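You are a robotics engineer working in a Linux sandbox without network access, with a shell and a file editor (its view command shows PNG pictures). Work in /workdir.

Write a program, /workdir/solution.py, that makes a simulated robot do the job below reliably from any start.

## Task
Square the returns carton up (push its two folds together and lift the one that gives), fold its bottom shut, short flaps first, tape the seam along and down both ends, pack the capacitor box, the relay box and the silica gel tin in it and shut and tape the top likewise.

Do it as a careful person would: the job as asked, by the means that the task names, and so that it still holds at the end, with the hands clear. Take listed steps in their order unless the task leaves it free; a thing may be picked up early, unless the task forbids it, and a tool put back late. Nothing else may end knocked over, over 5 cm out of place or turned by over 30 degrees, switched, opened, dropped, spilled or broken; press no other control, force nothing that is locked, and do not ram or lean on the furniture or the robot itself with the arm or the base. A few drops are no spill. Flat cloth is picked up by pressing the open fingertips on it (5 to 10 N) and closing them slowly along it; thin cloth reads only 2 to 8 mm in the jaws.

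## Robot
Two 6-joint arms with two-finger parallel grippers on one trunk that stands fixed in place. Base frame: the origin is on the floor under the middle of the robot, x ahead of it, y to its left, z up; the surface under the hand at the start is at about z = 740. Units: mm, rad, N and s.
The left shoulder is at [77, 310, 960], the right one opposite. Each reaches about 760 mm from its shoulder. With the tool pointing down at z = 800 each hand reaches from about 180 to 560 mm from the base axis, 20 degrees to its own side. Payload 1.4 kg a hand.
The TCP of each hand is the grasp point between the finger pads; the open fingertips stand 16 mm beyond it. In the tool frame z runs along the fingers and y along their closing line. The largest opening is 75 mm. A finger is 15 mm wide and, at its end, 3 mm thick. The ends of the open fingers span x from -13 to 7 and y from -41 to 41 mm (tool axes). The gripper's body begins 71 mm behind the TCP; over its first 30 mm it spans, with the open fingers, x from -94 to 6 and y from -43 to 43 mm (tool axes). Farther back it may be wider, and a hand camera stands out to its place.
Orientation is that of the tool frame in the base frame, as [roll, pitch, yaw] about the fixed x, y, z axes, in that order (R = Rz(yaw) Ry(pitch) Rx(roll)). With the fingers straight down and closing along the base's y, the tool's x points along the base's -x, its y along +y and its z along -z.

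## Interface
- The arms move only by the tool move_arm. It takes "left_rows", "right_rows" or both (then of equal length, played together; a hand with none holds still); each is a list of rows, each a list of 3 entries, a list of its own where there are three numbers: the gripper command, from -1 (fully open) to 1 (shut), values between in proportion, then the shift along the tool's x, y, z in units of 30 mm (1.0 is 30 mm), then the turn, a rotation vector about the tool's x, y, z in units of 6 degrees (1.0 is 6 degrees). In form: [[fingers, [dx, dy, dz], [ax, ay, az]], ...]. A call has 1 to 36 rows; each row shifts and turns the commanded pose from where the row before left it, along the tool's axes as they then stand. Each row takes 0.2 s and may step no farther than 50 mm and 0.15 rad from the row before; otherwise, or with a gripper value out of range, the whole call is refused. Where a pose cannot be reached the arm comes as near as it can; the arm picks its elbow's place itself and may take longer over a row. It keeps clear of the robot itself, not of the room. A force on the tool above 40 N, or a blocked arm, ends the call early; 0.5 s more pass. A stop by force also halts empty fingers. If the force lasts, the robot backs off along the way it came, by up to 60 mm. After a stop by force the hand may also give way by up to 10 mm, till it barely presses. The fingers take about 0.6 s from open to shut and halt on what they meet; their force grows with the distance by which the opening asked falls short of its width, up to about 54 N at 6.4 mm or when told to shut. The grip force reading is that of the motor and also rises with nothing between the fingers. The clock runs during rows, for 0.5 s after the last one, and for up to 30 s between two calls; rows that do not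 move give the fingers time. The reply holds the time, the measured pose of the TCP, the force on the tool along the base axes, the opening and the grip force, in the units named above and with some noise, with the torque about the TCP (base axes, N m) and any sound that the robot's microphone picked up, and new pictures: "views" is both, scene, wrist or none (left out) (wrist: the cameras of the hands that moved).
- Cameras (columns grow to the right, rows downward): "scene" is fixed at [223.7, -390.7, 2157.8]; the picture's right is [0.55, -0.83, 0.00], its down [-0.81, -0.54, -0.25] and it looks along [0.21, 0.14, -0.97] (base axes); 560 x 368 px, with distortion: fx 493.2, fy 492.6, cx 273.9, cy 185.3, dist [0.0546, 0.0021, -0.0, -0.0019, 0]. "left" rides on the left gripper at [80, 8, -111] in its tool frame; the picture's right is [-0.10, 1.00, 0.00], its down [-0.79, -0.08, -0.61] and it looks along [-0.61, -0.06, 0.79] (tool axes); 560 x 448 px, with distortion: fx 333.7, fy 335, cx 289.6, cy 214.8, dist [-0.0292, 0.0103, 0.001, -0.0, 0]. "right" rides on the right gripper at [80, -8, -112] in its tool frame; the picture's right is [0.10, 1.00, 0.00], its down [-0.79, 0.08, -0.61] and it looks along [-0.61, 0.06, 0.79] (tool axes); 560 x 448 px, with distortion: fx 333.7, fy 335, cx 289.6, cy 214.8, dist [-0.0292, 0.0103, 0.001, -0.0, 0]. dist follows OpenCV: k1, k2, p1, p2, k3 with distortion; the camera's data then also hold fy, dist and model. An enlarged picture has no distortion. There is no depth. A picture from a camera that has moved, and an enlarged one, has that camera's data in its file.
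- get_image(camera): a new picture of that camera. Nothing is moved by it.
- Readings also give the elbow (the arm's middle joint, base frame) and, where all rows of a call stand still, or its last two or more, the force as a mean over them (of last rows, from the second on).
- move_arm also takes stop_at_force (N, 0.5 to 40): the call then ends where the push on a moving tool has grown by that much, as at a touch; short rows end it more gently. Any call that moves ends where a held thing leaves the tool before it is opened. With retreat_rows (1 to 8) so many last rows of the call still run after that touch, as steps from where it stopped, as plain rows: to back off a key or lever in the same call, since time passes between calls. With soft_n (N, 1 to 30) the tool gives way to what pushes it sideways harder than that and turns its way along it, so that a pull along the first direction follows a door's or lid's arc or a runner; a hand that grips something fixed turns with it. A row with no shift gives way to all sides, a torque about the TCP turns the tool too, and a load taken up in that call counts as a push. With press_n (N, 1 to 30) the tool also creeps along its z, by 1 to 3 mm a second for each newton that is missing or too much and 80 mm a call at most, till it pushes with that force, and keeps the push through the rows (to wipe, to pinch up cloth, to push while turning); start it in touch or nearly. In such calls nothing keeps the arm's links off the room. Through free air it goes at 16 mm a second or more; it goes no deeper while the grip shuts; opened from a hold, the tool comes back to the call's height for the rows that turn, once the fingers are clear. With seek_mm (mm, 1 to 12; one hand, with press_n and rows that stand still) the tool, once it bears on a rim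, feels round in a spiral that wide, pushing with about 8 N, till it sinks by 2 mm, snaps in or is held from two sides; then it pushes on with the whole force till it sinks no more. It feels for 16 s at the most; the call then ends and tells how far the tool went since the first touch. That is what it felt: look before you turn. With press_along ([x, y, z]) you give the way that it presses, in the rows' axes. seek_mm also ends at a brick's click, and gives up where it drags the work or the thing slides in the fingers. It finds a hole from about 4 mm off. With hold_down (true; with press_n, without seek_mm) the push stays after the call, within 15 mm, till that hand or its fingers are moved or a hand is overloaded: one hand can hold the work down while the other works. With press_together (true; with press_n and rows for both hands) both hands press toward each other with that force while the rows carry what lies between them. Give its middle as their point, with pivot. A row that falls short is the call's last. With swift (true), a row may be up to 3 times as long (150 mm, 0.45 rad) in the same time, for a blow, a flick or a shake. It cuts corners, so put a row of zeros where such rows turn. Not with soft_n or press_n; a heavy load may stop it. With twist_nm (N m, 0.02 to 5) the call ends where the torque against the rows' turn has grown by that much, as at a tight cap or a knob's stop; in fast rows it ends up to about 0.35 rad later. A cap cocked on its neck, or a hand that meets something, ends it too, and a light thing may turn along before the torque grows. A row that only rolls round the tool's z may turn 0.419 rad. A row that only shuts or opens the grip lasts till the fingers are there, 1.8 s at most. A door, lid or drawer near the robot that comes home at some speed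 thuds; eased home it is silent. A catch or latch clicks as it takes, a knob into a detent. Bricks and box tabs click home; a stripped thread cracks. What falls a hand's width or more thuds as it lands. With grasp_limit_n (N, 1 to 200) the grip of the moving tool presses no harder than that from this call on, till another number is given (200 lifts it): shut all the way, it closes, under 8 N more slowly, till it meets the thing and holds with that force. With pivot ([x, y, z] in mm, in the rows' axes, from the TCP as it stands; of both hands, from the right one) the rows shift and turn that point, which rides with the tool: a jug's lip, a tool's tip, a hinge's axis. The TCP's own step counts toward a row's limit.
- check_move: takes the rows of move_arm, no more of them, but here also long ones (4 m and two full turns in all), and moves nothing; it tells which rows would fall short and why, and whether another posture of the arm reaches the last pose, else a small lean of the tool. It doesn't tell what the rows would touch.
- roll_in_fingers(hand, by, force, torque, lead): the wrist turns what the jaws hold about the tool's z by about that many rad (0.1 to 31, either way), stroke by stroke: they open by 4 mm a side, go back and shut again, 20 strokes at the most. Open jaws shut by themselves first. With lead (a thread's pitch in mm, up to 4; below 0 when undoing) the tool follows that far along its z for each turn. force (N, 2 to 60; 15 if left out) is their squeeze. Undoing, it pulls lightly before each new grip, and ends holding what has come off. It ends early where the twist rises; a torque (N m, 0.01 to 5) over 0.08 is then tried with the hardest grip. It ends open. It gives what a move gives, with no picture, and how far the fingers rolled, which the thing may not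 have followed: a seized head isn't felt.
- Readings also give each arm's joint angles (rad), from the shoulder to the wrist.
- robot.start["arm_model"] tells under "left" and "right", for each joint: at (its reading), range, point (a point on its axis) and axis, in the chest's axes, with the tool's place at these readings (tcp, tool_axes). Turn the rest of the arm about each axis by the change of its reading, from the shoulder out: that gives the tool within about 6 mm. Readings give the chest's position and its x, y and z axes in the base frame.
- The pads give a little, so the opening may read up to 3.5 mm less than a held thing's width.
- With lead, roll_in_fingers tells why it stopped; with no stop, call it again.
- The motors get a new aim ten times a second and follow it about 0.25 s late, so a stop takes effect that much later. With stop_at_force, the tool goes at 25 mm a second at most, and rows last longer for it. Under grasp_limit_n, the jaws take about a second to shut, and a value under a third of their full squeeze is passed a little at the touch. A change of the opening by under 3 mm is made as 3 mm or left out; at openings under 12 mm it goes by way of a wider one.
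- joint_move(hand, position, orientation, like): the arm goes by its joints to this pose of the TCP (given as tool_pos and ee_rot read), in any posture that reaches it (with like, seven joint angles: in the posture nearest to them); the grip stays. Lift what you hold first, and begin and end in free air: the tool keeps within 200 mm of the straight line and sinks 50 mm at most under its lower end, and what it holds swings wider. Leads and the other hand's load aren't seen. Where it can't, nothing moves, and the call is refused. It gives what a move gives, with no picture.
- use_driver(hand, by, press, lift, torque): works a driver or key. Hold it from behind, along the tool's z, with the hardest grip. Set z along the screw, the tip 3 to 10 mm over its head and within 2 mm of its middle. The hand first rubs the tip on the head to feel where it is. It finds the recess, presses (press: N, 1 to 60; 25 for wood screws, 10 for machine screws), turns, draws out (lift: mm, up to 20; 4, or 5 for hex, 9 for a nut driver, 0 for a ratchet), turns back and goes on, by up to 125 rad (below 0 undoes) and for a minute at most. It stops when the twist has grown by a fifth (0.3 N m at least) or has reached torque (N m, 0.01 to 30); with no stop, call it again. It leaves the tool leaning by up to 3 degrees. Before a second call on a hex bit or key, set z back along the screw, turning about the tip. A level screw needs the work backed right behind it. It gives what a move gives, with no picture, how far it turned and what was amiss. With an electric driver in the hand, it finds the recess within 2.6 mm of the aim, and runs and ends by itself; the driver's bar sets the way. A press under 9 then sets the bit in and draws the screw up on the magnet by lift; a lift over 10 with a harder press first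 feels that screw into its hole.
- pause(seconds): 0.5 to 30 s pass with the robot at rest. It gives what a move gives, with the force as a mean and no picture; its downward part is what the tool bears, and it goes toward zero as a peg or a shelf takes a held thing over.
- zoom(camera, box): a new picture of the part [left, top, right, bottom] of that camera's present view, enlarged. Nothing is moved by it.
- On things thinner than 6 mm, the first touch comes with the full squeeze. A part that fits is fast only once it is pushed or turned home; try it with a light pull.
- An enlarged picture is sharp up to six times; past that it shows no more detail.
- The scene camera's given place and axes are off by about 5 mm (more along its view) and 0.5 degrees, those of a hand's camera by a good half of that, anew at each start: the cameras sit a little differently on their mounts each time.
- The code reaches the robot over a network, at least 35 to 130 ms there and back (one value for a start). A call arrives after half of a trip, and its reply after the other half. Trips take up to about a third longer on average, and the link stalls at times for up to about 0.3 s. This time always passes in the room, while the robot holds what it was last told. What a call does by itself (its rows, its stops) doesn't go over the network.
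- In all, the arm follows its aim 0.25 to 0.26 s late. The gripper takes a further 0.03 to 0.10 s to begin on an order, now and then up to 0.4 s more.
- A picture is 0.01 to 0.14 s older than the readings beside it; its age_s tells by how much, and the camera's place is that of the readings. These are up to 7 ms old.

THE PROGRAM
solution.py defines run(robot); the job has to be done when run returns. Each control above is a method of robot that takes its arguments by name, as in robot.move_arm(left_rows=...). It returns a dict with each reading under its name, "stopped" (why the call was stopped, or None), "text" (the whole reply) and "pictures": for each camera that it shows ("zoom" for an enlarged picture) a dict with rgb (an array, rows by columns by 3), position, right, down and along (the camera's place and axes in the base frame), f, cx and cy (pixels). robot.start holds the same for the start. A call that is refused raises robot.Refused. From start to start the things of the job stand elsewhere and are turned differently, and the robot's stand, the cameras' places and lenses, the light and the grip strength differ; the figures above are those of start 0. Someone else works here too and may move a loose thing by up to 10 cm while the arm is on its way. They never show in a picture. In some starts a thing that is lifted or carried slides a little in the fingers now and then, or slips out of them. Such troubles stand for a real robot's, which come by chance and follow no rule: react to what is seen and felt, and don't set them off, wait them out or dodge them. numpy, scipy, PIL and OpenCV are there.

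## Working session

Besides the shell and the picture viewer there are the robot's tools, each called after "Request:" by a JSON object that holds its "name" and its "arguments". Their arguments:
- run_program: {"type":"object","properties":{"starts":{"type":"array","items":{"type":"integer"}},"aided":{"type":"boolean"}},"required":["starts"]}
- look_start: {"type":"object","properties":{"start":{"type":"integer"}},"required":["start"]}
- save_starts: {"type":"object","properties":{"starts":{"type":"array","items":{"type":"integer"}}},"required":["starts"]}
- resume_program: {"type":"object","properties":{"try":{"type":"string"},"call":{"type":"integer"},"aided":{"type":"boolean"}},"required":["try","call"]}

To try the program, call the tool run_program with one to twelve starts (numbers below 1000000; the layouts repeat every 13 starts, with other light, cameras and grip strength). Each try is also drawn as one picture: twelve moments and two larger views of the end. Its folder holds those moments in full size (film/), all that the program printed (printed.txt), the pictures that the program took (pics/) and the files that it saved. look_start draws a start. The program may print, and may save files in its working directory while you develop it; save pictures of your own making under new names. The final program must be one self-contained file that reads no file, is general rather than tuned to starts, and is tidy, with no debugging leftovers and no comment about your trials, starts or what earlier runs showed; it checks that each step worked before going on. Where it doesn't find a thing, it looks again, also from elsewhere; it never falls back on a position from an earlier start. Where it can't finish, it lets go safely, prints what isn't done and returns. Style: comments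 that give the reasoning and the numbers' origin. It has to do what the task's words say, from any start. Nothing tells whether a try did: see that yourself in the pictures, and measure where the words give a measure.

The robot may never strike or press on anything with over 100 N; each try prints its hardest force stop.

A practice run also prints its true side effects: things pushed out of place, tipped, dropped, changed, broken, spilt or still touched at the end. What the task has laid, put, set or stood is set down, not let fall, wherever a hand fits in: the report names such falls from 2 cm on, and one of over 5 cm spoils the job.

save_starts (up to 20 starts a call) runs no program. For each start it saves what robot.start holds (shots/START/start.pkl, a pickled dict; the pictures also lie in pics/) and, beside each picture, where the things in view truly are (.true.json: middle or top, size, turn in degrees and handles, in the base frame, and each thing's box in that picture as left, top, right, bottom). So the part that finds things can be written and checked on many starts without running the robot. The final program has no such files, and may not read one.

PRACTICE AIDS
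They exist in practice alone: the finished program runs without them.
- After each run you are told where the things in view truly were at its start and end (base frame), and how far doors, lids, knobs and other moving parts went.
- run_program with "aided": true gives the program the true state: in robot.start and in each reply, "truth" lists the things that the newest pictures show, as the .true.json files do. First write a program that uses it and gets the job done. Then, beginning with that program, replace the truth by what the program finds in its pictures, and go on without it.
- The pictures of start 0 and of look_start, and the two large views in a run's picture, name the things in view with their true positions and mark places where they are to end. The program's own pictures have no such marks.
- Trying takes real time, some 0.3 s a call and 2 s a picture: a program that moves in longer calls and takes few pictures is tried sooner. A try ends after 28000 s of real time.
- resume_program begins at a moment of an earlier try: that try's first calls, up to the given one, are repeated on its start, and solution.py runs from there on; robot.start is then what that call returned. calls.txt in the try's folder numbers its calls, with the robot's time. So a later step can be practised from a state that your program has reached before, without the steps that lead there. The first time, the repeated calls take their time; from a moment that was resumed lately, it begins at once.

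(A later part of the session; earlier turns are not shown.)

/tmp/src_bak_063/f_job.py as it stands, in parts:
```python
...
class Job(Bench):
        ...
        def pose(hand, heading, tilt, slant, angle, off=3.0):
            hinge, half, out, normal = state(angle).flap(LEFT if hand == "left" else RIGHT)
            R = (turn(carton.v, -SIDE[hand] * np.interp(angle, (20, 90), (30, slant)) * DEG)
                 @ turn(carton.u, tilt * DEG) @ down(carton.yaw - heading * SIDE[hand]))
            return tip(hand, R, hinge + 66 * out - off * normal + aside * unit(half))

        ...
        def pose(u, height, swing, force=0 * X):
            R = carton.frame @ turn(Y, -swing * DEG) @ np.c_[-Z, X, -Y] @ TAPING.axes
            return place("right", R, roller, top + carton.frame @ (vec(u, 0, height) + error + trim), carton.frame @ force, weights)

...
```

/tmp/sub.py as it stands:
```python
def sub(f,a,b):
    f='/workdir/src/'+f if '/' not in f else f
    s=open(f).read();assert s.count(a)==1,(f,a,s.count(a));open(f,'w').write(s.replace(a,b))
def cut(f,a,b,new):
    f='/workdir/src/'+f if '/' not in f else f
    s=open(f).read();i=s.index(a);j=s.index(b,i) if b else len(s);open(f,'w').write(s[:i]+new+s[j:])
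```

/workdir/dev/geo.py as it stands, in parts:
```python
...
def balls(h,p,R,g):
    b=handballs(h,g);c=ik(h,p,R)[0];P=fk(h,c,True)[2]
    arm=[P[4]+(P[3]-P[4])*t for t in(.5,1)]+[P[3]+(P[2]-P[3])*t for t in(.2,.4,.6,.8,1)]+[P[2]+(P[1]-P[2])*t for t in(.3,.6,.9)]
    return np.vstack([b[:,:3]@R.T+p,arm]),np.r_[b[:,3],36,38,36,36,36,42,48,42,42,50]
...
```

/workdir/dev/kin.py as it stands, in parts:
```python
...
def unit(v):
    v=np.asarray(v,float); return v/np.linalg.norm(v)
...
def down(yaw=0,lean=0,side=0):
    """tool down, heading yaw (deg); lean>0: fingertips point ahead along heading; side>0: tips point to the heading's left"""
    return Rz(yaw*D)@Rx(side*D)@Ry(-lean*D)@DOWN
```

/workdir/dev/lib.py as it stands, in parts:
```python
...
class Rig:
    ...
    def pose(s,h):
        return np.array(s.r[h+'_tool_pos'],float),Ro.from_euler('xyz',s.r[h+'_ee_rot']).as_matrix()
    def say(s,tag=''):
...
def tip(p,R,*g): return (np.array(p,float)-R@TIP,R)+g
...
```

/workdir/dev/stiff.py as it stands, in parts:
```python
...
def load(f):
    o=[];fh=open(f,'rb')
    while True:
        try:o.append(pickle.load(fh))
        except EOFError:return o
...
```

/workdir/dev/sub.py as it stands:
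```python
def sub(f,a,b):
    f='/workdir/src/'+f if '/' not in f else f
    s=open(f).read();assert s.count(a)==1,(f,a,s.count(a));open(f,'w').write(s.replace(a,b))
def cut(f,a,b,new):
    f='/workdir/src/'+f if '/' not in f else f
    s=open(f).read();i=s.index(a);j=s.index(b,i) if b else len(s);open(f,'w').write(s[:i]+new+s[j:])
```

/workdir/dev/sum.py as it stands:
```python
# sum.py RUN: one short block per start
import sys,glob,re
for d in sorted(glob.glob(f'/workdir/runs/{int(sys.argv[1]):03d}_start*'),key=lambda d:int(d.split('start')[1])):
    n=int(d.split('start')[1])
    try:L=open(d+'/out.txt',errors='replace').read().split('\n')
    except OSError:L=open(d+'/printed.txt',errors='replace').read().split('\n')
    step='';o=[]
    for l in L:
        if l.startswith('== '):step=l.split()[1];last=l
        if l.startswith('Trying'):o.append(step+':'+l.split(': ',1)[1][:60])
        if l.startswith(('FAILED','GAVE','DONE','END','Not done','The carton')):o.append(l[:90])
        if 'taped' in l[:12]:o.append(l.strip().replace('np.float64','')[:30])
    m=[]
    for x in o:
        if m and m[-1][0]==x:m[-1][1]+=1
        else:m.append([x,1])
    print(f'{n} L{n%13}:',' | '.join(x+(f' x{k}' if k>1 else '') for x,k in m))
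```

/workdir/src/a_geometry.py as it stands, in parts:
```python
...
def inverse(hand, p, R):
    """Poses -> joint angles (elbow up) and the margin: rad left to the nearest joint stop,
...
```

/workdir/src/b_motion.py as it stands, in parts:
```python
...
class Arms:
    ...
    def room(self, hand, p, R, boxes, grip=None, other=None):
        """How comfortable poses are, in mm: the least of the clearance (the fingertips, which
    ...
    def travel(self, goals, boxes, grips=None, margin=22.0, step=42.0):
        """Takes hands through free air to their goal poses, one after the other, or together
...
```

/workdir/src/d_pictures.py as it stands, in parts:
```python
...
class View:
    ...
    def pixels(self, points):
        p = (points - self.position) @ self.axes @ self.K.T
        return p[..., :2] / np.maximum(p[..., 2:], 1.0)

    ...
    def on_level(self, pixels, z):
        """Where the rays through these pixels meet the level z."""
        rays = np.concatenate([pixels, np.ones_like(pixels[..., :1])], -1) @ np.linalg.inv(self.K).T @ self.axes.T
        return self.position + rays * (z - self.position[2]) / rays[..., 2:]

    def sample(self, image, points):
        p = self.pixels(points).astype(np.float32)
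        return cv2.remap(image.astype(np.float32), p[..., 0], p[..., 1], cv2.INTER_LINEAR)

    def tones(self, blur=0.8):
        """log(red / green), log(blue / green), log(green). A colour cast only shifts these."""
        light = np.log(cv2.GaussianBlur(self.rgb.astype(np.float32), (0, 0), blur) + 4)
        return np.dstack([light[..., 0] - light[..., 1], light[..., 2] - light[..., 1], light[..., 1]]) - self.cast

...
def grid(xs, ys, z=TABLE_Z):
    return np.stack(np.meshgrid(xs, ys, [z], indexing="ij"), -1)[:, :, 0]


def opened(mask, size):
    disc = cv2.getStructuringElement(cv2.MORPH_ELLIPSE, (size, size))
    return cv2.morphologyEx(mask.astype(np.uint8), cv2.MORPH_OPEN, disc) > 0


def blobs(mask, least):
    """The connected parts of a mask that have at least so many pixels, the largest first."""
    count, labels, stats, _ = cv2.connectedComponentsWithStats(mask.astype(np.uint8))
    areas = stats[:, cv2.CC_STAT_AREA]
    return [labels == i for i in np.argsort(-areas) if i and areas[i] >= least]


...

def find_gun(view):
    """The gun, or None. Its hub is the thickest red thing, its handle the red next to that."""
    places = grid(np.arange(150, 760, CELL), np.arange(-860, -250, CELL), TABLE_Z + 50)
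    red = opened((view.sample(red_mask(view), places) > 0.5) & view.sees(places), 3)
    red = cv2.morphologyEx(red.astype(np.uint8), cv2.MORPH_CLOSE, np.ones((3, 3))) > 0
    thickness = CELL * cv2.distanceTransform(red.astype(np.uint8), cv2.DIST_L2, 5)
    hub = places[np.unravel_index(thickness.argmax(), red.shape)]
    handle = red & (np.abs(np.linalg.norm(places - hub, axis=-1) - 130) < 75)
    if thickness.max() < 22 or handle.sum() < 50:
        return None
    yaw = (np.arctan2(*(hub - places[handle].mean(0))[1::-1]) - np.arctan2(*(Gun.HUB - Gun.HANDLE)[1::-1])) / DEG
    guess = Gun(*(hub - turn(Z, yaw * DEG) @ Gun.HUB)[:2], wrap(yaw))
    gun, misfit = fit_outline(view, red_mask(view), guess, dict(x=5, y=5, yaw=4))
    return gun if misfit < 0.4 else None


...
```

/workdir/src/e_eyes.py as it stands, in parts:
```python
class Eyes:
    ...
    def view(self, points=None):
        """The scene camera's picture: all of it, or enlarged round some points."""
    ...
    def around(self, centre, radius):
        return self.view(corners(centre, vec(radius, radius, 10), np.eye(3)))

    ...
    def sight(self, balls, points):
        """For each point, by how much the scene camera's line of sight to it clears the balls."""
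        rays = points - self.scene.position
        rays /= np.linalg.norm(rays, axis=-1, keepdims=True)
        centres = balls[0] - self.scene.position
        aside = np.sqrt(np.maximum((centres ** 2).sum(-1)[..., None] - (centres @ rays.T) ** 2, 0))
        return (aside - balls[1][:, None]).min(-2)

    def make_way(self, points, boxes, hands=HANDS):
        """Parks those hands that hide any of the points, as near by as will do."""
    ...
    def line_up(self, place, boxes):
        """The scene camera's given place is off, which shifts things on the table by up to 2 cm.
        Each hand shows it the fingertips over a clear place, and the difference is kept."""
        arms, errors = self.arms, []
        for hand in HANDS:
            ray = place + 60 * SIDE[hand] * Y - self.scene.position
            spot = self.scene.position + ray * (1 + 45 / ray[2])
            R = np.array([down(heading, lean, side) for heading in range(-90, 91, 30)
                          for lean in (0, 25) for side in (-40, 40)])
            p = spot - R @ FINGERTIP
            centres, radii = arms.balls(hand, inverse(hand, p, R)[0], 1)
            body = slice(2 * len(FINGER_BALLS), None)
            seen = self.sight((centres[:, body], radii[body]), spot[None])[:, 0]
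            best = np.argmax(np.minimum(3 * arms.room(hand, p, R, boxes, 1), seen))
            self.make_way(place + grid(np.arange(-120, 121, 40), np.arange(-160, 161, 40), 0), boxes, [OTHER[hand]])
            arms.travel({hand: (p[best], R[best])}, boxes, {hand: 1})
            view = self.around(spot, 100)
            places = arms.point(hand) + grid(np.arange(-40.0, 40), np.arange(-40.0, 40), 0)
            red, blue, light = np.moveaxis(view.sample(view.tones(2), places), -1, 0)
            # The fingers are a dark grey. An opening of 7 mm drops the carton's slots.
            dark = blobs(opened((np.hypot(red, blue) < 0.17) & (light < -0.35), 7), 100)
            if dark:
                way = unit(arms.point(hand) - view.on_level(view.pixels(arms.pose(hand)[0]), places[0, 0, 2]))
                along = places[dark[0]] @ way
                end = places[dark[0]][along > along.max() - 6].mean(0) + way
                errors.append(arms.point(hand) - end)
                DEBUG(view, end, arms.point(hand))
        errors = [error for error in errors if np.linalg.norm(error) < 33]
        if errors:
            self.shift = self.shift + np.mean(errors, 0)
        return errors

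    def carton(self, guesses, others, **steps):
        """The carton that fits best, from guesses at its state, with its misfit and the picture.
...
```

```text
truly, at the start (base frame, mm): returns carton middle [491.0, -7.0, 742.0], turned -85.0 degrees; capacitor box middle [599.0, 328.0, 769.0], turned -21.0 degrees; returns carton inside top [446.0, -11.0, 828.0], turned -85.0 degrees; relay box middle [494.0, 263.0, 766.0], turned -79.0 degrees; silica gel tin middle [611.0, 190.0, 769.0], turned -178.0 degrees; returns carton front bottom flap middle [397.0, -15.0, 742.0], turned to 0.0 degrees (shut 90.0, open 0.0); returns carton left bottom flap middle [398.0, 21.0, 749.0], turned to 0.0 degrees (shut 90.0, open 0.0); returns carton back bottom flap middle [412.0, -184.0, 752.0], turned to 0.0 degrees (shut 90.0, open 0.0); returns carton left wall middle [488.0, 28.0, 749.0], turned to 2.0 degrees (shut 90.0, open 0.0); returns carton back wall middle [505.0, -176.0, 752.0], turned to 178.0 degrees (shut 90.0, open 0.0); returns carton left top flap middle [578.0, 36.0, 749.0], turned to 0.0 degrees (shut 90.0, open 0.0); returns carton front top flap middle [584.0, 1.0, 742.0], turned to 0.0 degrees (shut 90.0, open 0.0); returns carton back top flap middle [599.0, -168.0, 752.0], turned to 0.0 degrees (shut 90.0, open 0.0); returns board middle [492.0, 263.0, 744.0], turned -79.0 degrees
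truly, at the end (base frame, mm): returns carton middle [491.0, -7.0, 742.0], turned -85.0 degrees; capacitor box middle [599.0, 328.0, 769.0], turned -21.0 degrees; returns carton inside top [446.0, -11.0, 828.0], turned -85.0 degrees; relay box middle [494.0, 263.0, 766.0], turned -79.0 degrees; silica gel tin middle [611.0, 190.0, 769.0], turned -178.0 degrees; returns carton right bottom flap middle [418.0, -219.0, 745.0], turned to -0.0 degrees (shut 90.0, open 0.0); returns carton back bottom flap middle [412.0, -184.0, 752.0], turned to 0.0 degrees (shut 90.0, open 0.0); returns carton right wall middle [508.0, -211.0, 745.0], turned to 2.0 degrees (shut 90.0, open 0.0); returns carton back wall middle [505.0, -176.0, 752.0], turned to 178.0 degrees (shut 90.0, open 0.0); returns carton right top flap middle [598.0, -204.0, 745.0], turned to -0.0 degrees (shut 90.0, open 0.0); returns carton back top flap middle [599.0, -168.0, 752.0], turned to 0.0 degrees (shut 90.0, open 0.0); returns carton front bottom flap middle [397.0, -15.0, 742.0], turned to 0.0 degrees (shut 90.0, open 0.0); red tape gun middle [496.0, -468.0, 769.0], turned -12.0 degrees; returns carton left bottom flap middle [398.0, 21.0, 749.0], turned to 0.0 degrees (shut 90.0, open 0.0); returns carton left wall middle [488.0, 28.0, 749.0], turned to 2.0 degrees (shut 90.0, open 0.0); returns carton front top flap middle [584.0, 1.0, 742.0], turned to 0.0 degrees (shut 90.0, open 0.0)
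truly, parts that move: returns carton front bottom flap turns from 90 (shut) to 0 (open) degrees: 0 at the start, 0 to 0 on the way, 0 at the end; returns carton left bottom flap turns from 90 (shut) to 0 (open) degrees: 0 at the start, 0 to 0 on the way, 0 at the end; returns carton back bottom flap turns from 90 (shut) to 0 (open) degrees: 0 at the start, 0 to 0 on the way, 0 at the end; returns carton left wall turns from 90 (shut) to 0 (open) degrees: 2 at the start, 2 to 2 on the way, 2 at the end; returns carton back wall turns from 90 (shut) to 0 (open) degrees: 178 at the start, 178 to 178 on the way, 178 at the end; returns carton left top flap turns from 90 (shut) to 0 (open) degrees: 0 at the start, 0 to 0 on the way, 0 at the end; returns carton front top flap turns from 90 (shut) to 0 (open) degrees: 0 at the start, 0 to 0 on the way, 0 at the end; returns carton back top flap turns from 90 (shut) to 0 (open) degrees: 0 at the start, 0 to 0 on the way, 0 at the end

start 46: the program ran to its end; ended at 18 s after 15 calls; force stops 0; side effects: none; picture: runs/068_start46/film.png
truly, at the start (base frame, mm): returns carton middle [315.0, -110.0, 742.0], turned -92.0 degrees; capacitor box middle [507.0, 168.0, 769.0], turned -67.0 degrees; returns carton inside top [271.0, -108.0, 828.0], turned -92.0 degrees; relay box middle [387.0, 141.0, 766.0], turned -81.0 degrees; silica gel tin middle [274.0, 119.0, 771.0], turned 143.0 degrees; returns board middle [385.0, 141.0, 744.0], turned -81.0 degrees; returns carton left wall middle [317.0, -74.0, 749.0], turned to 2.0 degrees (shut 90.0, open 0.0); returns carton left bottom flap middle [227.0, -71.0, 749.0], turned to 0.0 degrees (shut 90.0, open 0.0); returns carton left top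 flap middle [406.0, -78.0, 749.0], turned to 0.0 degrees (shut 90.0, open 0.0); returns carton front bottom flap middle [222.0, -106.0, 742.0], turned to 0.0 degrees (shut 90.0, open 0.0); returns carton front top flap middle [409.0, -113.0, 742.0], turned to 0.0 degrees (shut 90.0, open 0.0); returns carton back wall middle [309.0, -279.0, 752.0], turned to 178.0 degrees (shut 90.0, open 0.0); returns carton back bottom flap middle [215.0, -276.0, 752.0], turned to 0.0 degrees (shut 90.0, open 0.0); returns carton back top flap middle [403.0, -283.0, 752.0], turned to 0.0 degrees (shut 90.0, open 0.0)
truly, at the end (base frame, mm): returns carton middle [315.0, -110.0, 742.0], turned -92.0 degrees; capacitor box middle [507.0, 168.0, 769.0], turned -67.0 degrees; returns carton inside top [271.0, -108.0, 828.0], turned -92.0 degrees; relay box middle [387.0, 141.0, 766.0], turned -81.0 degrees; silica gel tin middle [274.0, 119.0, 771.0], turned 143.0 degrees; returns carton back top flap middle [403.0, -283.0, 752.0], turned to 0.0 degrees (shut 90.0, open 0.0); returns carton back wall middle [309.0, -279.0, 752.0], turned to 178.0 degrees (shut 90.0, open 0.0); returns carton front top flap middle [409.0, -113.0, 742.0], turned to 0.0 degrees (shut 90.0, open 0.0); returns carton left top flap middle [406.0, -78.0, 749.0], turned to 0.0 degrees (shut 90.0, open 0.0); returns carton left wall middle [317.0, -74.0, 749.0], turned to 2.0 degrees (shut 90.0, open 0.0); returns carton back bottom flap middle [215.0, -276.0, 752.0], turned to 0.0 degrees (shut 90.0, open 0.0); returns carton front bottom flap middle [222.0, -106.0, 742.0], turned to 0.0 degrees (shut 90.0, open 0.0); returns carton left bottom flap middle [227.0, -71.0, 749.0], turned to 0.0 degrees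 (shut 90.0, open 0.0); returns board middle [385.0, 141.0, 744.0], turned -81.0 degrees; leaflet middle [775.0, -238.0, 873.0], turned -101.0 degrees; red tape gun middle [361.0, -605.0, 769.0], turned -8.0 degrees
truly, parts that move: returns carton left wall turns from 90 (shut) to 0 (open) degrees: 2 at the start, 2 to 2 on the way, 2 at the end; returns carton left bottom flap turns from 90 (shut) to 0 (open) degrees: 0 at the start, 0 to 0 on the way, 0 at the end; returns carton left top flap turns from 90 (shut) to 0 (open) degrees: 0 at the start, 0 to 0 on the way, 0 at the end; returns carton front bottom flap turns from 90 (shut) to 0 (open) degrees: 0 at the start, 0 to 0 on the way, 0 at the end; returns carton front top flap turns from 90 (shut) to 0 (open) degrees: 0 at the start, 0 to 0 on the way, 0 at the end; returns carton back wall turns from 90 (shut) to 0 (open) degrees: 178 at the start, 178 to 178 on the way, 178 at the end; returns carton back bottom flap turns from 90 (shut) to 0 (open) degrees: 0 at the start, 0 to 0 on the way, 0 at the end; returns carton back top flap turns from 90 (shut) to 0 (open) degrees: 0 at the start, 0 to 0 on the way, 0 at the end

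start 47: the program ran to its end; ended at 17 s after 14 calls; force stops 0; side effects: none; picture: runs/068_start47/film.png
truly, at the start (base frame, mm): returns carton middle [435.0, -225.0, 742.0], turned -92.0 degrees; capacitor box middle [573.0, 7.0, 769.0], turned 3.0 degrees; returns carton inside top [390.0, -223.0, 828.0], turned -92.0 degrees; relay box middle [480.0, 104.0, 766.0], turned -108.0 degrees; silica gel tin middle [401.0, 76.0, 771.0], turned 65.0 degrees; returns carton front bottom flap middle [341.0, -221.0, 742.0], turned to 0.0 degrees (shut 90.0, open 0.0); returns carton left bottom flap middle [346.0, -186.0, 749.0], turned to 0.0 degrees (shut 90.0, open 0.0); returns carton back bottom flap middle [335.0, -391.0, 752.0], turned to 0.0 degrees (shut 90.0, open 0.0); returns carton left wall middle [436.0, -189.0, 749.0], turned to 2.0 degrees (shut 90.0, open 0.0); returns carton back wall middle [428.0, -394.0, 752.0], turned to 178.0 degrees (shut 90.0, open 0.0); returns carton left top flap middle [526.0, -193.0, 749.0], turned to 0.0 degrees (shut 90.0, open 0.0); returns carton front top flap middle [528.0, -228.0, 742.0], turned to 0.0 degrees (shut 90.0, open 0.0); returns carton back top flap middle [522.0, -398.0, 752.0], turned to 0.0 degrees (shut 90.0, open 0.0); returns board middle [478.0, 105.0, 744.0], turned -108.0 degrees
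truly, at the end (base frame, mm): returns carton middle [435.0, -225.0, 742.0], turned -92.0 degrees; capacitor box middle [573.0, 7.0, 769.0], turned 3.0 degrees; returns carton inside top [390.0, -223.0, 828.0], turned -92.0 degrees; relay box middle [480.0, 104.0, 766.0], turned -108.0 degrees; silica gel tin middle [401.0, 76.0, 771.0], turned 65.0 degrees; returns carton left wall middle [436.0, -189.0, 749.0], turned to 2.0 degrees (shut 90.0, open 0.0); returns carton front top flap middle [528.0, -228.0, 742.0], turned to 0.0 degrees (shut 90.0, open 0.0); returns carton left top flap middle [526.0, -193.0, 749.0], turned to 0.0 degrees (shut 90.0, open 0.0); returns carton front bottom flap middle [341.0, -221.0, 742.0], turned to 0.0 degrees (shut 90.0, open 0.0); returns carton left bottom flap middle [346.0, -186.0, 749.0], turned to 0.0 degrees (shut 90.0, open 0.0); returns carton back wall middle [428.0, -394.0, 752.0], turned to 178.0 degrees (shut 90.0, open 0.0); returns carton back top flap middle [522.0, -398.0, 752.0], turned to 0.0 degrees (shut 90.0, open 0.0); returns carton back bottom flap middle [335.0, -391.0, 752.0], turned to 0.0 degrees (shut 90.0, open 0.0); returns board middle [478.0, 105.0, 744.0], turned -108.0 degrees; red tape gun middle [469.0, -650.0, 769.0], turned 8.0 degrees; leaflet middle [859.0, -296.0, 873.0], turned -106.0 degrees
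truly, parts that move: returns carton front bottom flap turns from 90 (shut) to 0 (open) degrees: 0 at the start, 0 to 0 on the way, 0 at the end; returns carton left bottom flap turns from 90 (shut) to 0 (open) degrees: 0 at the start, 0 to 0 on the way, 0 at the end; returns carton back bottom flap turns from 90 (shut) to 0 (open) degrees: 0 at the start, 0 to 0 on the way, 0 at the end; returns carton left wall turns from 90 (shut) to 0 (open) degrees: 2 at the start, 2 to 2 on the way, 2 at the end; returns carton back wall turns from 90 (shut) to 0 (open) degrees: 178 at the start, 178 to 178 on the way, 178 at the end; returns carton left top flap turns from 90 (shut) to 0 (open) degrees: 0 at the start, 0 to 0 on the way, 0 at the end; returns carton front top flap turns from 90 (shut) to 0 (open) degrees: 0 at the start, 0 to 0 on the way, 0 at the end; returns carton back top flap turns from 90 (shut) to 0 (open) degrees: 0 at the start, 0 to 0 on the way, 0 at the end

start 48: the program ran to its end; ended at 17 s after 14 calls; force stops 0; side effects: none; picture: runs/068_start48/film.png
truly, at the start (base frame, mm): returns carton middle [453.0, -290.0, 742.0], turned -6.0 degrees; capacitor box middle [602.0, 11.0, 768.0], turned -33.0 degrees; returns carton inside top [449.0, -335.0, 828.0], turned -6.0 degrees; relay box middle [466.0, 74.0, 766.0], turned -95.0 degrees; silica gel tin middle [348.0, 63.0, 771.0], turned 110.0 degrees; returns carton left wall middle [418.0, -287.0, 749.0], turned to 2.0 degrees (shut 90.0, open 0.0); returns carton left bottom flap middle [409.0, -376.0, 749.0], turned to 0.0 degrees (shut 90.0, open 0.0); returns carton left top flap middle [427.0, -197.0, 749.0], turned to 0.0 degrees (shut 90.0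, open 0.0); returns carton front bottom flap middle [444.0, -384.0, 742.0], turned to 0.0 degrees (shut 90.0, open 0.0); returns carton front top flap middle [462.0, -197.0, 742.0], turned to 0.0 degrees (shut 90.0, open 0.0); returns board middle [464.0, 74.0, 744.0], turned -95.0 degrees; returns carton back wall middle [622.0, -307.0, 752.0], turned to 178.0 degrees (shut 90.0, open 0.0)
truly, at the end (base frame, mm): returns carton middle [453.0, -290.0, 742.0], turned -6.0 degrees; capacitor box middle [602.0, 11.0, 768.0], turned -33.0 degrees; returns carton inside top [449.0, -335.0, 828.0], turned -6.0 degrees; relay box middle [466.0, 74.0, 766.0], turned -95.0 degrees; silica gel tin middle [348.0, 63.0, 771.0], turned 110.0 degrees; returns carton left top flap middle [427.0, -197.0, 749.0], turned to 0.0 degrees (shut 90.0, open 0.0); returns carton front top flap middle [462.0, -197.0, 742.0], turned to 0.0 degrees (shut 90.0, open 0.0); returns carton left wall middle [418.0, -287.0, 749.0], turned to 2.0 degrees (shut 90.0, open 0.0); returns carton left bottom flap middle [409.0, -376.0, 749.0], turned to 0.0 degrees (shut 90.0, open 0.0); returns carton front bottom flap middle [444.0, -384.0, 742.0], turned to 0.0 degrees (shut 90.0, open 0.0); returns carton back top flap middle [631.0, -214.0, 752.0], turned to 0.0 degrees (shut 90.0, open 0.0); returns carton back wall middle [622.0, -307.0, 752.0], turned to 178.0 degrees (shut 90.0, open 0.0); returns carton back bottom flap middle [613.0, -400.0, 752.0], turned to 0.0 degrees (shut 90.0, open 0.0); returns board middle [464.0, 74.0, 744.0], turned -95.0 degrees; red tape gun middle [504.0, -667.0, 769.0], turned 16.0 degrees
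truly, parts that move: returns carton left wall turns from 90 (shut) to 0 (open) degrees: 2 at the start, 2 to 2 on the way, 2 at the end; returns carton left bottom flap turns from 90 (shut) to 0 (open) degrees: 0 at the start, 0 to 0 on the way, 0 at the end; returns carton left top flap turns from 90 (shut) to 0 (open) degrees: 0 at the start, 0 to 0 on the way, 0 at the end; returns carton front bottom flap turns from 90 (shut) to 0 (open) degrees: 0 at the start, 0 to 0 on the way, 0 at the end; returns carton front top flap turns from 90 (shut) to 0 (open) degrees: 0 at the start, 0 to 0 on the way, 0 at the end; returns carton back wall turns from 90 (shut) to 0 (open) degrees: 178 at the start, 178 to 178 on the way, 178 at the end; returns carton back bottom flap turns from 90 (shut) to 0 (open) degrees: 0 at the start, 0 to 0 on the way, 0 at the end; returns carton back top flap turns from 90 (shut) to 0 (open) degrees: 0 at the start, 0 to 0 on the way, 0 at the end

start 49: the program ran to its end; ended at 19 s after 14 calls; force stops 0; side effects: none; picture: runs/068_start49/film.png
truly, at the start (base frame, mm): returns carton middle [425.0, -95.0, 742.0], turned -68.0 degrees; capacitor box middle [579.0, 131.0, 769.0], turned 138.0 degrees; returns carton inside top [383.0, -112.0, 828.0], turned -68.0 degrees; relay box middle [448.0, 200.0, 766.0], turned -92.0 degrees; silica gel tin middle [369.0, 128.0, 771.0], turned -112.0 degrees; returns carton left bottom flap middle [328.0, -96.0, 749.0], turned to 0.0 degrees (shut 90.0, open 0.0); returns carton front bottom flap middle [337.0, -130.0, 742.0], turned to 0.0 degrees (shut 90.0, open 0.0); returns carton left wall middle [412.0, -63.0, 749.0], turned to 2.0 degrees (shut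 90.0, open 0.0); returns carton back bottom flap middle [400.0, -288.0, 752.0], turned to 0.0 degrees (shut 90.0, open 0.0); returns carton left top flap middle [495.0, -30.0, 749.0], turned to 0.0 degrees (shut 90.0, open 0.0); returns carton front top flap middle [512.0, -61.0, 742.0], turned to 0.0 degrees (shut 90.0, open 0.0); returns carton back wall middle [487.0, -253.0, 752.0], turned to 178.0 degrees (shut 90.0, open 0.0); returns carton back top flap middle [574.0, -219.0, 752.0], turned to 0.0 degrees (shut 90.0, open 0.0); returns board middle [446.0, 200.0, 744.0], turned -92.0 degrees
truly, at the end (base frame, mm): capacitor box middle [579.0, 131.0, 769.0], turned 138.0 degrees; returns carton inside top [383.0, -112.0, 828.0], turned -68.0 degrees; relay box middle [448.0, 200.0, 766.0], turned -92.0 degrees; silica gel tin middle [369.0, 128.0, 771.0], turned -112.0 degrees; returns carton back wall middle [487.0, -253.0, 752.0], turned to 178.0 degrees (shut 90.0, open 0.0); returns carton back bottom flap middle [400.0, -288.0, 752.0], turned to 0.0 degrees (shut 90.0, open 0.0); returns carton back top flap middle [574.0, -219.0, 752.0], turned to 0.0 degrees (shut 90.0, open 0.0); returns carton front bottom flap middle [337.0, -130.0, 742.0], turned to 0.0 degrees (shut 90.0, open 0.0); returns carton left wall middle [412.0, -63.0, 749.0], turned to 2.0 degrees (shut 90.0, open 0.0); returns carton left bottom flap middle [328.0, -96.0, 749.0], turned to 0.0 degrees (shut 90.0, open 0.0); returns carton front top flap middle [512.0, -61.0, 742.0], turned to 0.0 degrees (shut 90.0, open 0.0); returns carton left top flap middle [495.0, -30.0, 749.0], turned to 0.0 degrees (shut 90.0, open 0.0); returns board middle [446.0, 200.0, 744.0], turned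 -92.0 degrees; red tape gun middle [499.0, -525.0, 769.0], turned -14.0 degrees
truly, parts that move: returns carton left bottom flap turns from 90 (shut) to 0 (open) degrees: 0 at the start, 0 to 0 on the way, 0 at the end; returns carton front bottom flap turns from 90 (shut) to 0 (open) degrees: 0 at the start, 0 to 0 on the way, 0 at the end; returns carton left wall turns from 90 (shut) to 0 (open) degrees: 2 at the start, 2 to 2 on the way, 2 at the end; returns carton back bottom flap turns from 90 (shut) to 0 (open) degrees: 0 at the start, 0 to 0 on the way, 0 at the end; returns carton left top flap turns from 90 (shut) to 0 (open) degrees: 0 at the start, 0 to 0 on the way, 0 at the end; returns carton front top flap turns from 90 (shut) to 0 (open) degrees: 0 at the start, 0 to 0 on the way, 0 at the end; returns carton back wall turns from 90 (shut) to 0 (open) degrees: 178 at the start, 178 to 178 on the way, 178 at the end; returns carton back top flap turns from 90 (shut) to 0 (open) degrees: 0 at the start, 0 to 0 on the way, 0 at the end

start 50: the program ran to its end; ended at 18 s after 14 calls; force stops 0; side effects: none; picture: runs/068_start50/film.png
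truly, at the start (base frame, mm): returns carton middle [520.0, -140.0, 742.0], turned -90.0 degrees; capacitor box middle [646.0, 77.0, 769.0], turned -45.0 degrees; returns carton inside top [475.0, -140.0, 828.0], turned -90.0 degrees; relay box middle [532.0, 140.0, 766.0], turned -90.0 degrees; silica gel tin middle [417.0, 123.0, 771.0], turned 75.0 degrees; returns carton back bottom flap middle [426.0, -310.0, 752.0], turned to 0.0 degrees (shut 90.0, open 0.0); returns carton front bottom flap middle [426.0, -140.0, 742.0], turned to 0.0 degrees (shut 90.0, open 0.0); returns carton left bottom flap middle [430.0, -105.0, 749.0], turned to 0.0 degrees (shut 90.0, open 0.0); returns carton back wall middle [520.0, -310.0, 752.0], turned to 178.0 degrees (shut 90.0, open 0.0); returns carton left wall middle [520.0, -105.0, 749.0], turned to 2.0 degrees (shut 90.0, open 0.0); returns carton back top flap middle [614.0, -310.0, 752.0], turned to 0.0 degrees (shut 90.0, open 0.0); returns carton front top flap middle [614.0, -140.0, 742.0], turned to 0.0 degrees (shut 90.0, open 0.0); returns carton left top flap middle [610.0, -105.0, 749.0], turned to 0.0 degrees (shut 90.0, open 0.0); red tape gun middle [540.0, -580.0, 769.0], turned 0.0 degrees
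truly, at the end (base frame, mm): returns carton middle [520.0, -140.0, 742.0], turned -90.0 degrees; capacitor box middle [646.0, 77.0, 769.0], turned -45.0 degrees; returns carton inside top [475.0, -140.0, 828.0], turned -90.0 degrees; relay box middle [532.0, 140.0, 766.0], turned -90.0 degrees; silica gel tin middle [417.0, 123.0, 771.0], turned 75.0 degrees; returns carton back bottom flap middle [426.0, -310.0, 752.0], turned to 0.0 degrees (shut 90.0, open 0.0); returns carton front bottom flap middle [426.0, -140.0, 742.0], turned to 0.0 degrees (shut 90.0, open 0.0); returns carton back wall middle [520.0, -310.0, 752.0], turned to 178.0 degrees (shut 90.0, open 0.0); returns carton left bottom flap middle [430.0, -105.0, 749.0], turned to 0.0 degrees (shut 90.0, open 0.0); returns carton left wall middle [520.0, -105.0, 749.0], turned to 2.0 degrees (shut 90.0, open 0.0); returns carton back top flap middle [614.0, -310.0, 752.0], turned to 0.0 degrees (shut 90.0, open 0.0); returns carton front top flap middle [614.0, -140.0, 742.0], turned to 0.0 degrees (shut 90.0, open 0.0); returns carton left top flap middle [610.0, -105.0, 749.0], turned to 0.0 degrees (shut 90.0, open 0.0); returns board middle [530.0, 140.0, 744.0], turned -90.0 degrees; red tape gun middle [540.0, -580.0, 769.0], turned 0.0 degrees
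truly, parts that move: returns carton back bottom flap turns from 90 (shut) to 0 (open) degrees: 0 at the start, 0 to 0 on the way, 0 at the end; returns carton front bottom flap turns from 90 (shut) to 0 (open) degrees: 0 at the start, 0 to 0 on the way, 0 at the end; returns carton left bottom flap turns from 90 (shut) to 0 (open) degrees: 0 at the start, 0 to 0 on the way, 0 at the end; returns carton back wall turns from 90 (shut) to 0 (open) degrees: 178 at the start, 178 to 178 on the way, 178 at the end; returns carton left wall turns from 90 (shut) to 0 (open) degrees: 2 at the start, 2 to 2 on the way, 2 at the end; returns carton back top flap turns from 90 (shut) to 0 (open) degrees: 0 at the start, 0 to 0 on the way, 0 at the end; returns carton front top flap turns from 90 (shut) to 0 (open) degrees: 0 at the start, 0 to 0 on the way, 0 at the end; returns carton left top flap turns from 90 (shut) to 0 (open) degrees: 0 at the start, 0 to 0 on the way, 0 at the end
```

```bash
cd /workdir; tail -12 runs/068_start39/out.txt | cut -c1-200; python3 dev/sum.py 68; grep -aE "lineup|fit.*G\(|rim" runs/068_start*/out.txt | sed 's/runs.068_start//; s/.out.txt://; s/array//g' | awk '{k=$1; $1=""; a[k]=a[k] $0} END{for(k in a) print k, a[k]}' | sed -E 's/(rim|fit) v[0-9]+_(rim|fit)//g' | sort | cut -c1-230
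```

```text
    step()
    ~~~~^^
  File "/workdir/src/f_job.py", line 56, in survey
    self.find_gun()
    ~~~~~~~~~~~~~^^
  File "/workdir/src/f_job.py", line 61, in find_gun
    for spot in [self.gun.centre] * bool(self.gun) + spots:
                 ^^^^^^^^^^^^^^^
AttributeError: 'NoneType' object has no attribute 'centre'
GAVE UP find the things
END t=19
   T end cap[608 157 769]y88t0 [ 520 -148  742] y-25 t0 mid=[ 484. -225.] rel[476 171 766]y-70t0 sil[333 102 767]y-41t10
39 L0: FAILED find the things AttributeError("'NoneType' object has no attribute 'centre'") | GAVE UP find the things | END t=19
40 L1: FAILED find the things AttributeError("'NoneType' object has no attribute 'centre'") | GAVE UP find the things | END t=18
41 L2: FAILED find the things AttributeError("'NoneType' object has no attribute 'centre'") | GAVE UP find the things | END t=19
42 L3: FAILED find the things AttributeError("'NoneType' object has no attribute 'centre'") | GAVE UP find the things | END t=18
43 L4: FAILED find the things AttributeError("'NoneType' object has no attribute 'centre'") | GAVE UP find the things | END t=20
44 L5: FAILED find the things AttributeError("'NoneType' object has no attribute 'centre'") | GAVE UP find the things | END t=19
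45 L6: FAILED find the things AttributeError("'NoneType' object has no attribute 'centre'") | GAVE UP find the things | END t=19
46 L7: FAILED find the things AttributeError("'NoneType' object has no attribute 'centre'") | GAVE UP find the things | END t=18
47 L8: FAILED find the things AttributeError("'NoneType' object has no attribute 'centre'") | GAVE UP find the things | END t=17
48 L9: FAILED find the things AttributeError("'NoneType' object has no attribute 'centre'") | GAVE UP find the things | END t=16
49 L10: FAILED find the things AttributeError("'NoneType' object has no attribute 'centre'") | GAVE UP find the things | END t=19
50 L11: FAILED find the things AttributeError("'NoneType' object has no attribute 'centre'") | GAVE UP find the things | END t=18
39   rel([476 183 782],y111) 0.96  cap([608 168 788],y89) 0.95  sil([329 110 793],y-1) 0.77 lineup [([-3.9, -3.3, 0. ])]
40   rel([351 188 782],y76) 0.97  cap([471 148 788],y34) 0.96  sil([309 91 793],y1) 0.92 lineup [([4.6, 7.7, 0. ]), ([-1.3, 8.4, -0. ])]
41   rel([557 170 782],y113) 0.97  cap([431 85 788],y97) 0.49  cap([668 332 788],y7) 0.10  cap([650 192 788],y112) 0.15  sil([416 216 793],y1) 0.88 lineup [([-11.1, -18.3, 0. ]), ([-9.1, 3.1, -0. ])]
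42   rel([483 111 782],y104) 0.97  cap([564 180 788],y16) 0.97  sil([352 106 793],y3) 0.95 lineup [([-11.2, -19.1, 0. ]), ([21.9, -8.4, 0. ])]
43   rel([453 61 782],y70) 0.97  cap([504 -42 788],y64) 0.96  sil([298 131 793],y-3) 0.95 lineup [([-16.3, -19.7, -0. ]), ([-11.2, 11.7, 0. ])]
44   rel([539 150 782],y88) 0.97  cap([631 86 788],y98) 0.97  sil([428 218 793],y-1) 0.95 lineup [([-16.5, -16.1, 0. ]), ([-8.5, -9.4, 0. ])]
45   rel([487 259 782],y101) 0.97  cap([592 324 788],y158) 0.96  sil([604 183 793],y-8) 0.66 lineup [([11.9, 4.9, -0. ]), ([ 5.3, 9.1, -0. ])]
46   rel([768 239 782],y84) 0.48  rel([393 146 782],y99) 0.96  cap([513 172 788],y114) 0.88  sil([280 124 793],y2) 0.86 lineup [([-11.3, -19.3, 0. ]), ([-9. , -5.3, -0. ])]
47   rel([487 105 782],y71) 0.96  cap([581 8 788],y3) 0.95  sil([410 79 793],y4) 0.97 lineup [([-3.5, -0.7, -0. ]), ([-8.1, 5.6, 0. ])]
48   rel([477 77 782],y85) 0.97  cap([615 14 788],y148) 0.86  sil([358 66 793],y3) 0.97 lineup [([-6.4, -8. , -0. ]), ([-6.3, -1.6, -0. ])]
49   rel([445 197 782],y89) 0.97  cap([578 129 788],y139) 0.87  sil([366 124 793],y3) 0.97 lineup [([ 5.5, 10.1, 0. ]), ([-1.4, 10.2, 0. ])]
50   rel([517 130 782],y90) 0.96  cap([630 67 788],y135) 0.98  sil([403 113 793],y0) 0.89 lineup [([17.9, 5.4, -0. ]), ([14.2, 14.3, -0. ])]
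```

```bash
cd /workdir; python3 - <<'E'
import cv2,numpy as np,glob
ims=[]
for s in(39,41,42,43,44,46):
    f=sorted(glob.glob(f'runs/068_start{s}/*tip.jpg'))[0];i=cv2.resize(cv2.imread(f),(448,294));cv2.putText(i,str(s),(5,20),0,.7,(0,255,255),2);ims.append(i)
cv2.imwrite('/tmp/a.png',np.vstack([np.hstack(ims[:3]),np.hstack(ims[3:])]))
E
```

```text
(no output)
```

View /tmp/a.png

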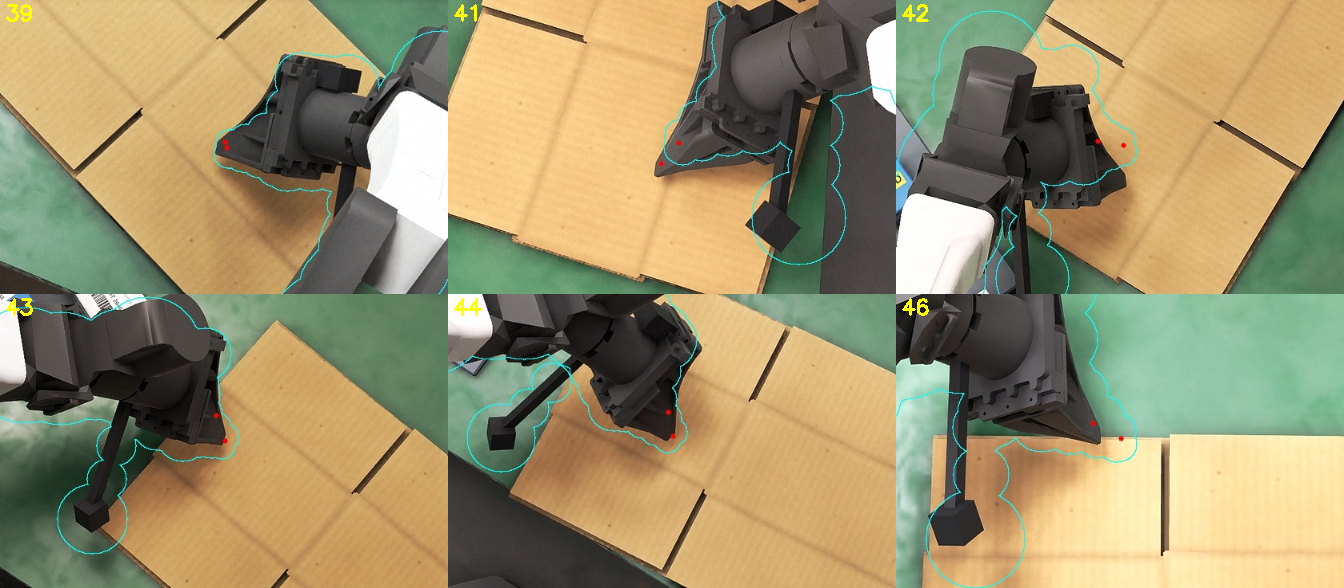

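```bash
cd /workdir; export OMP_NUM_THREADS=1; python3 - <<'E'
import sys;sys.path.insert(0,'dev')
from sub import *
sub('f_job.py','for spot in [self.gun.centre] * bool(self.gun) + spots:','for spot in ([self.gun.centre] if self.gun else []) + spots:')
cut('e_eyes.py','''            R = np.array([down(heading, lean, side) for heading in range(-90, 91, 30)''','''        errors = [error for error''','''            R = np.array([down(heading, lean, side) for heading in range(-90, 91, 30)
                          for lean in (-20, 0, 25, 45) for side in (-52, -38, 38, 52)])
            p = spot - R @ FINGERTIP
            centres, radii = arms.balls(hand, inverse(hand, p, R)[0], 1)
            body = slice(2 * len(FINGER_BALLS), None)
            seen = self.sight((centres[:, body], radii[body]), spot[None])[:, 0]
            best = np.argmax(np.minimum(4 * arms.room(hand, p, R, boxes, 1), seen))
            self.make_way(place + grid(np.arange(-120, 121, 40), np.arange(-160, 161, 40), 0), boxes, [OTHER[hand]])
            arms.travel({hand: (p[best], R[best])}, boxes, {hand: 1})
            errors += fingertip_error(self.around(spot, 100), *arms.pose(hand))
''')
sub('d_pictures.py','def find_gun(view):','''def fingertip_error(view, p, R):
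    """From where shut fingertips are seen to where the hand's pose puts them: one vector, or none."""
    read = p + R @ FINGERTIP
    places = read + grid(np.arange(-55.0, 55), np.arange(-55.0, 55), 0)
    red, blue, light = np.moveaxis(view.sample(view.tones(2), places), -1, 0)
    # The fingers are a dark grey. An opening of 7 mm drops the carton's slots.
    dark = blobs(opened((np.hypot(red, blue) < 0.17) & (light < -0.35), 7), 100)
    if not dark:
        return []
    # They form a wedge, and its point lies farthest along the line from the middle of its base.
    way = unit(read - view.on_level(view.pixels(p + R @ vec(-40, 0, -62)), read[2]))
    along = places[dark[0]] @ way
    end = places[dark[0]][along > along.max() - 4].mean(0) + way
    DEBUG(view, end, read)
    return [read - end]


def find_gun(view):''')
import dbg
from dbg import *
dbg.DEBUG=lambda *a:0
need={39:(0,-11),40:(0,3),41:(-8,-3),42:(21,-10),43:(-5,4),44:(-1,-3),45:(7,5),46:(-6,-5),47:(-8,-2),48:(-11,-3),49:(2,3),50:(15,10)}
for s in range(39,51):
    f=open(f'runs/068_start{s}/log.pkl','rb');L=[]
    try:
        while True:L.append(pickle.load(f))
    except EOFError:pass
    o=[]
    for h,t in zip(HANDS,sorted(glob.glob(f'runs/068_start{s}/*tip.pkl'))):
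        r=[x[2] for x in L if x[2][h+'_tool_pos'][2]<830][-1]
        o+=fingertip_error(pickle.load(open(t,'rb')),vec(*r[h+'_tool_pos']),Rotation.from_euler('xyz',r[h+'_ee_rot']).as_matrix())
    print(s,need[s],[(e[:2]-need[s]).round() for e in o],'mean',(np.mean(o,0)[:2]-need[s]).round())
E
```

```text
numpy/_core/fromnumeric.py:3860: RuntimeWarning: Mean of empty slice.
  return _methods._mean(a, axis=axis, dtype=dtype,
numpy/_core/_methods.py:144: RuntimeWarning: invalid value encountered in scalar divide
  ret = ret.dtype.type(ret / rcount)
Traceback (most recent call last):
  File "<stdin>", line 46, in <module>
IndexError: invalid index to scalar variable.
```

```bash
cd /workdir; export OMP_NUM_THREADS=1; cat > /tmp/tl.py <<'E'
import sys;sys.path.insert(0,'dev')
import dbg
from dbg import *
dbg.DEBUG=lambda *a:0
need={39:(0,-11),40:(0,3),41:(-8,-3),42:(21,-10),43:(-5,4),44:(-1,-3),45:(7,5),46:(-6,-5),47:(-8,-2),48:(-11,-3),49:(2,3),50:(15,10)}
for s in range(39,51):
    f=open(f'runs/068_start{s}/log.pkl','rb');L=[]
    try:
        while True:L.append(pickle.load(f))
    except EOFError:pass
    o=[]
    for h,t in zip(HANDS,sorted(glob.glob(f'runs/068_start{s}/*tip.pkl'))):
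        r=min([x[2] for x in L],key=lambda r:r[h+'_tool_pos'][2]);v=pickle.load(open(t,'rb'))
        o+=fingertip_error(v,vec(*r[h+'_tool_pos']),Rotation.from_euler('xyz',r[h+'_ee_rot']).as_matrix())
    print(s,need[s],[(e[:2]-need[s]).round() for e in o],'mean',o and (np.mean(o,0)[:2]-need[s]).round(),v.cast,r[h+'_tool_pos'])
E
python3 /tmp/tl.py
```

```text
39 (0, -11) [] mean [] [-0.1  0.1  5.3] [441.2, -113.4, 794.9]
40 (0, 3) [array([14.,  5.]), array([5., 4.])] mean [10.  5.] [ 0.  -0.1  5.1] [443.8, -250.6, 795.8]
41 (-8, -3) [array([ -3., -19.]), array([2., 5.])] mean [-1. -7.] [0.  0.  5.3] [453.1, -233.9, 795.6]
42 (21, -10) [array([ 7., -6.]), array([7., 1.])] mean [ 7. -3.] [ 0.  -0.   5.3] [440.5, -245.9, 797.0]
43 (-5, 4) [array([  7., -11.]), array([3., 6.])] mean [ 5. -2.] [ 0.  -0.1  5.2] [441.2, -332.3, 795.5]
44 (-1, -3) [array([ -5., -18.]), array([ 0., -5.])] mean [ -2. -11.] [0.  0.  5.2] [443.6, -234.3, 794.4]
45 (7, 5) [array([ 5., -6.]), array([2., 3.])] mean [ 4. -1.] [ 0.  -0.1  5.2] [444.4, -234.0, 796.3]
46 (-6, -5) [array([-26., -24.]), array([ 4., -0.])] mean [-11. -12.] [-0.   0.1  5.4] [438.7, -249.0, 797.8]
47 (-8, -2) [array([ 4., -8.]), array([3., 7.])] mean [ 3. -1.] [-0.   0.   5.3] [449.3, -253.0, 796.6]
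48 (-11, -3) [array([  4., -13.]), array([8., 0.])] mean [ 6. -6.] [-0.  -0.1  5.3] [448.1, -241.3, 795.1]
49 (2, 3) [array([ 3., -1.]), array([2., 6.])] mean [2. 2.] [ 0.1 -0.1  5.1] [444.0, -240.7, 794.4]
50 (15, 10) [array([ 3., -9.]), array([2., 3.])] mean [ 3. -3.] [ 0.  -0.   5.3] [446.9, -235.1, 797.0]
```

```bash
cd /workdir; export OMP_NUM_THREADS=1; python3 - <<'E'
import sys;sys.path.insert(0,'dev')
from dbg import *
ims=[]
for s in(39,41,44,46):
    v=pickle.load(open(sorted(glob.glob(f'runs/068_start{s}/*tip.pkl'))[0],'rb'));t=v.tones(2)
    h=np.hypot(t[...,0],t[...,1]);a=np.clip(h*500,0,255).astype(np.uint8);b=np.clip(255+t[...,2]*130,0,255).astype(np.uint8)
    ims.append(np.vstack([cv2.applyColorMap(x[60:310,130:430],cv2.COLORMAP_JET) for x in(a,b)]))
cv2.imwrite('/tmp/a.png',np.hstack(ims))
E
```

```text
(no output)
```

View /tmp/a.png

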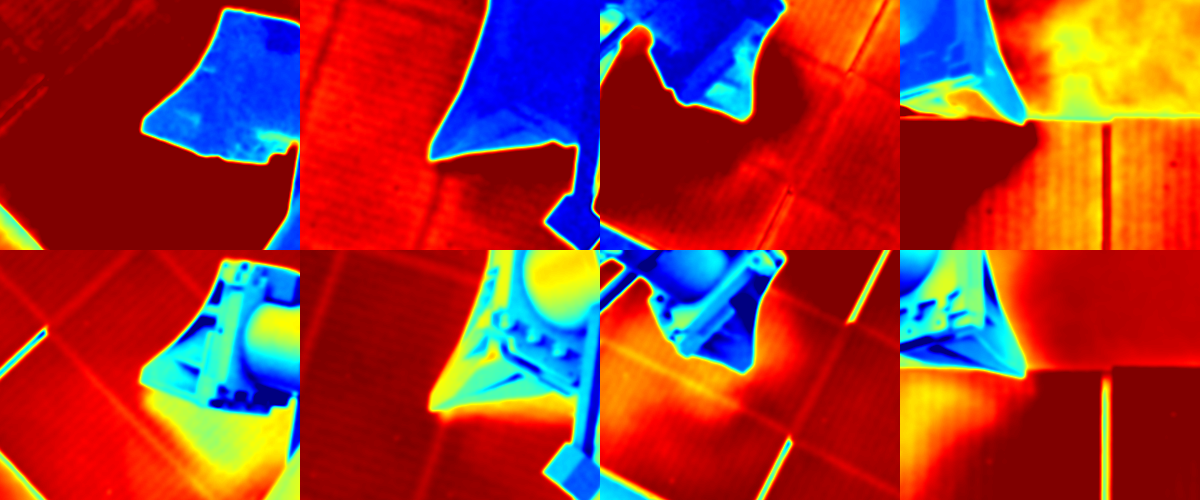

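```bash
cd /workdir; export OMP_NUM_THREADS=1; python3 - <<'E'
import sys;sys.path.insert(0,'dev')
from sub import *
sub('d_pictures.py','''    # The fingers are a dark grey. An opening of 7 mm drops the carton's slots.
    dark = blobs(opened((np.hypot(red, blue) < 0.17) & (light < -0.35), 7), 100)''','''    # The fingers are a dark grey, tinted a little by the carton. An opening of 7 mm drops its slots.
    dark = blobs(opened((np.hypot(red, blue) < 0.3) & (light < -0.4), 7), 100)''')
E
python3 /tmp/tl.py | sed 's/array//g' | cut -c1-80
```

```text
39 (0, -11) [] mean [] [-0.1  0.1  5.3] [441.2, -113.4, 794.9]
40 (0, 3) [([15.,  6.]), ([6., 3.])] mean [10.  5.] [ 0.  -0.1  5.1] [443.8, -25
41 (-8, -3) [([ -4., -21.]), ([2., 4.])] mean [-1. -9.] [0.  0.  5.3] [453.1, -2
42 (21, -10) [([ 9., -4.]), ([ 8., -1.])] mean [ 9. -3.] [ 0.  -0.   5.3] [440.5
43 (-5, 4) [([ 7., -9.]), ([3., 5.])] mean [ 5. -2.] [ 0.  -0.1  5.2] [441.2, -3
44 (-1, -3) [([ 3., -3.]), ([ 2., -4.])] mean [ 2. -3.] [0.  0.  5.2] [443.6, -2
45 (7, 5) [([ 4., -8.]), ([3., 2.])] mean [ 4. -3.] [ 0.  -0.1  5.2] [444.4, -23
46 (-6, -5) [([  4., -10.]), ([ 5., -2.])] mean [ 4. -6.] [-0.   0.1  5.4] [438.
47 (-8, -2) [([  2., -10.]), ([4., 5.])] mean [ 3. -3.] [-0.   0.   5.3] [449.3,
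48 (-11, -3) [([  3., -15.]), ([ 9., -1.])] mean [ 6. -8.] [-0.  -0.1  5.3] [448
49 (2, 3) [([ 2., -3.]), ([2., 5.])] mean [2. 1.] [ 0.1 -0.1  5.1] [444.0, -240.
50 (15, 10) [([  2., -11.]), ([3., 2.])] mean [ 3. -5.] [ 0.  -0.   5.3] [446.9,
```

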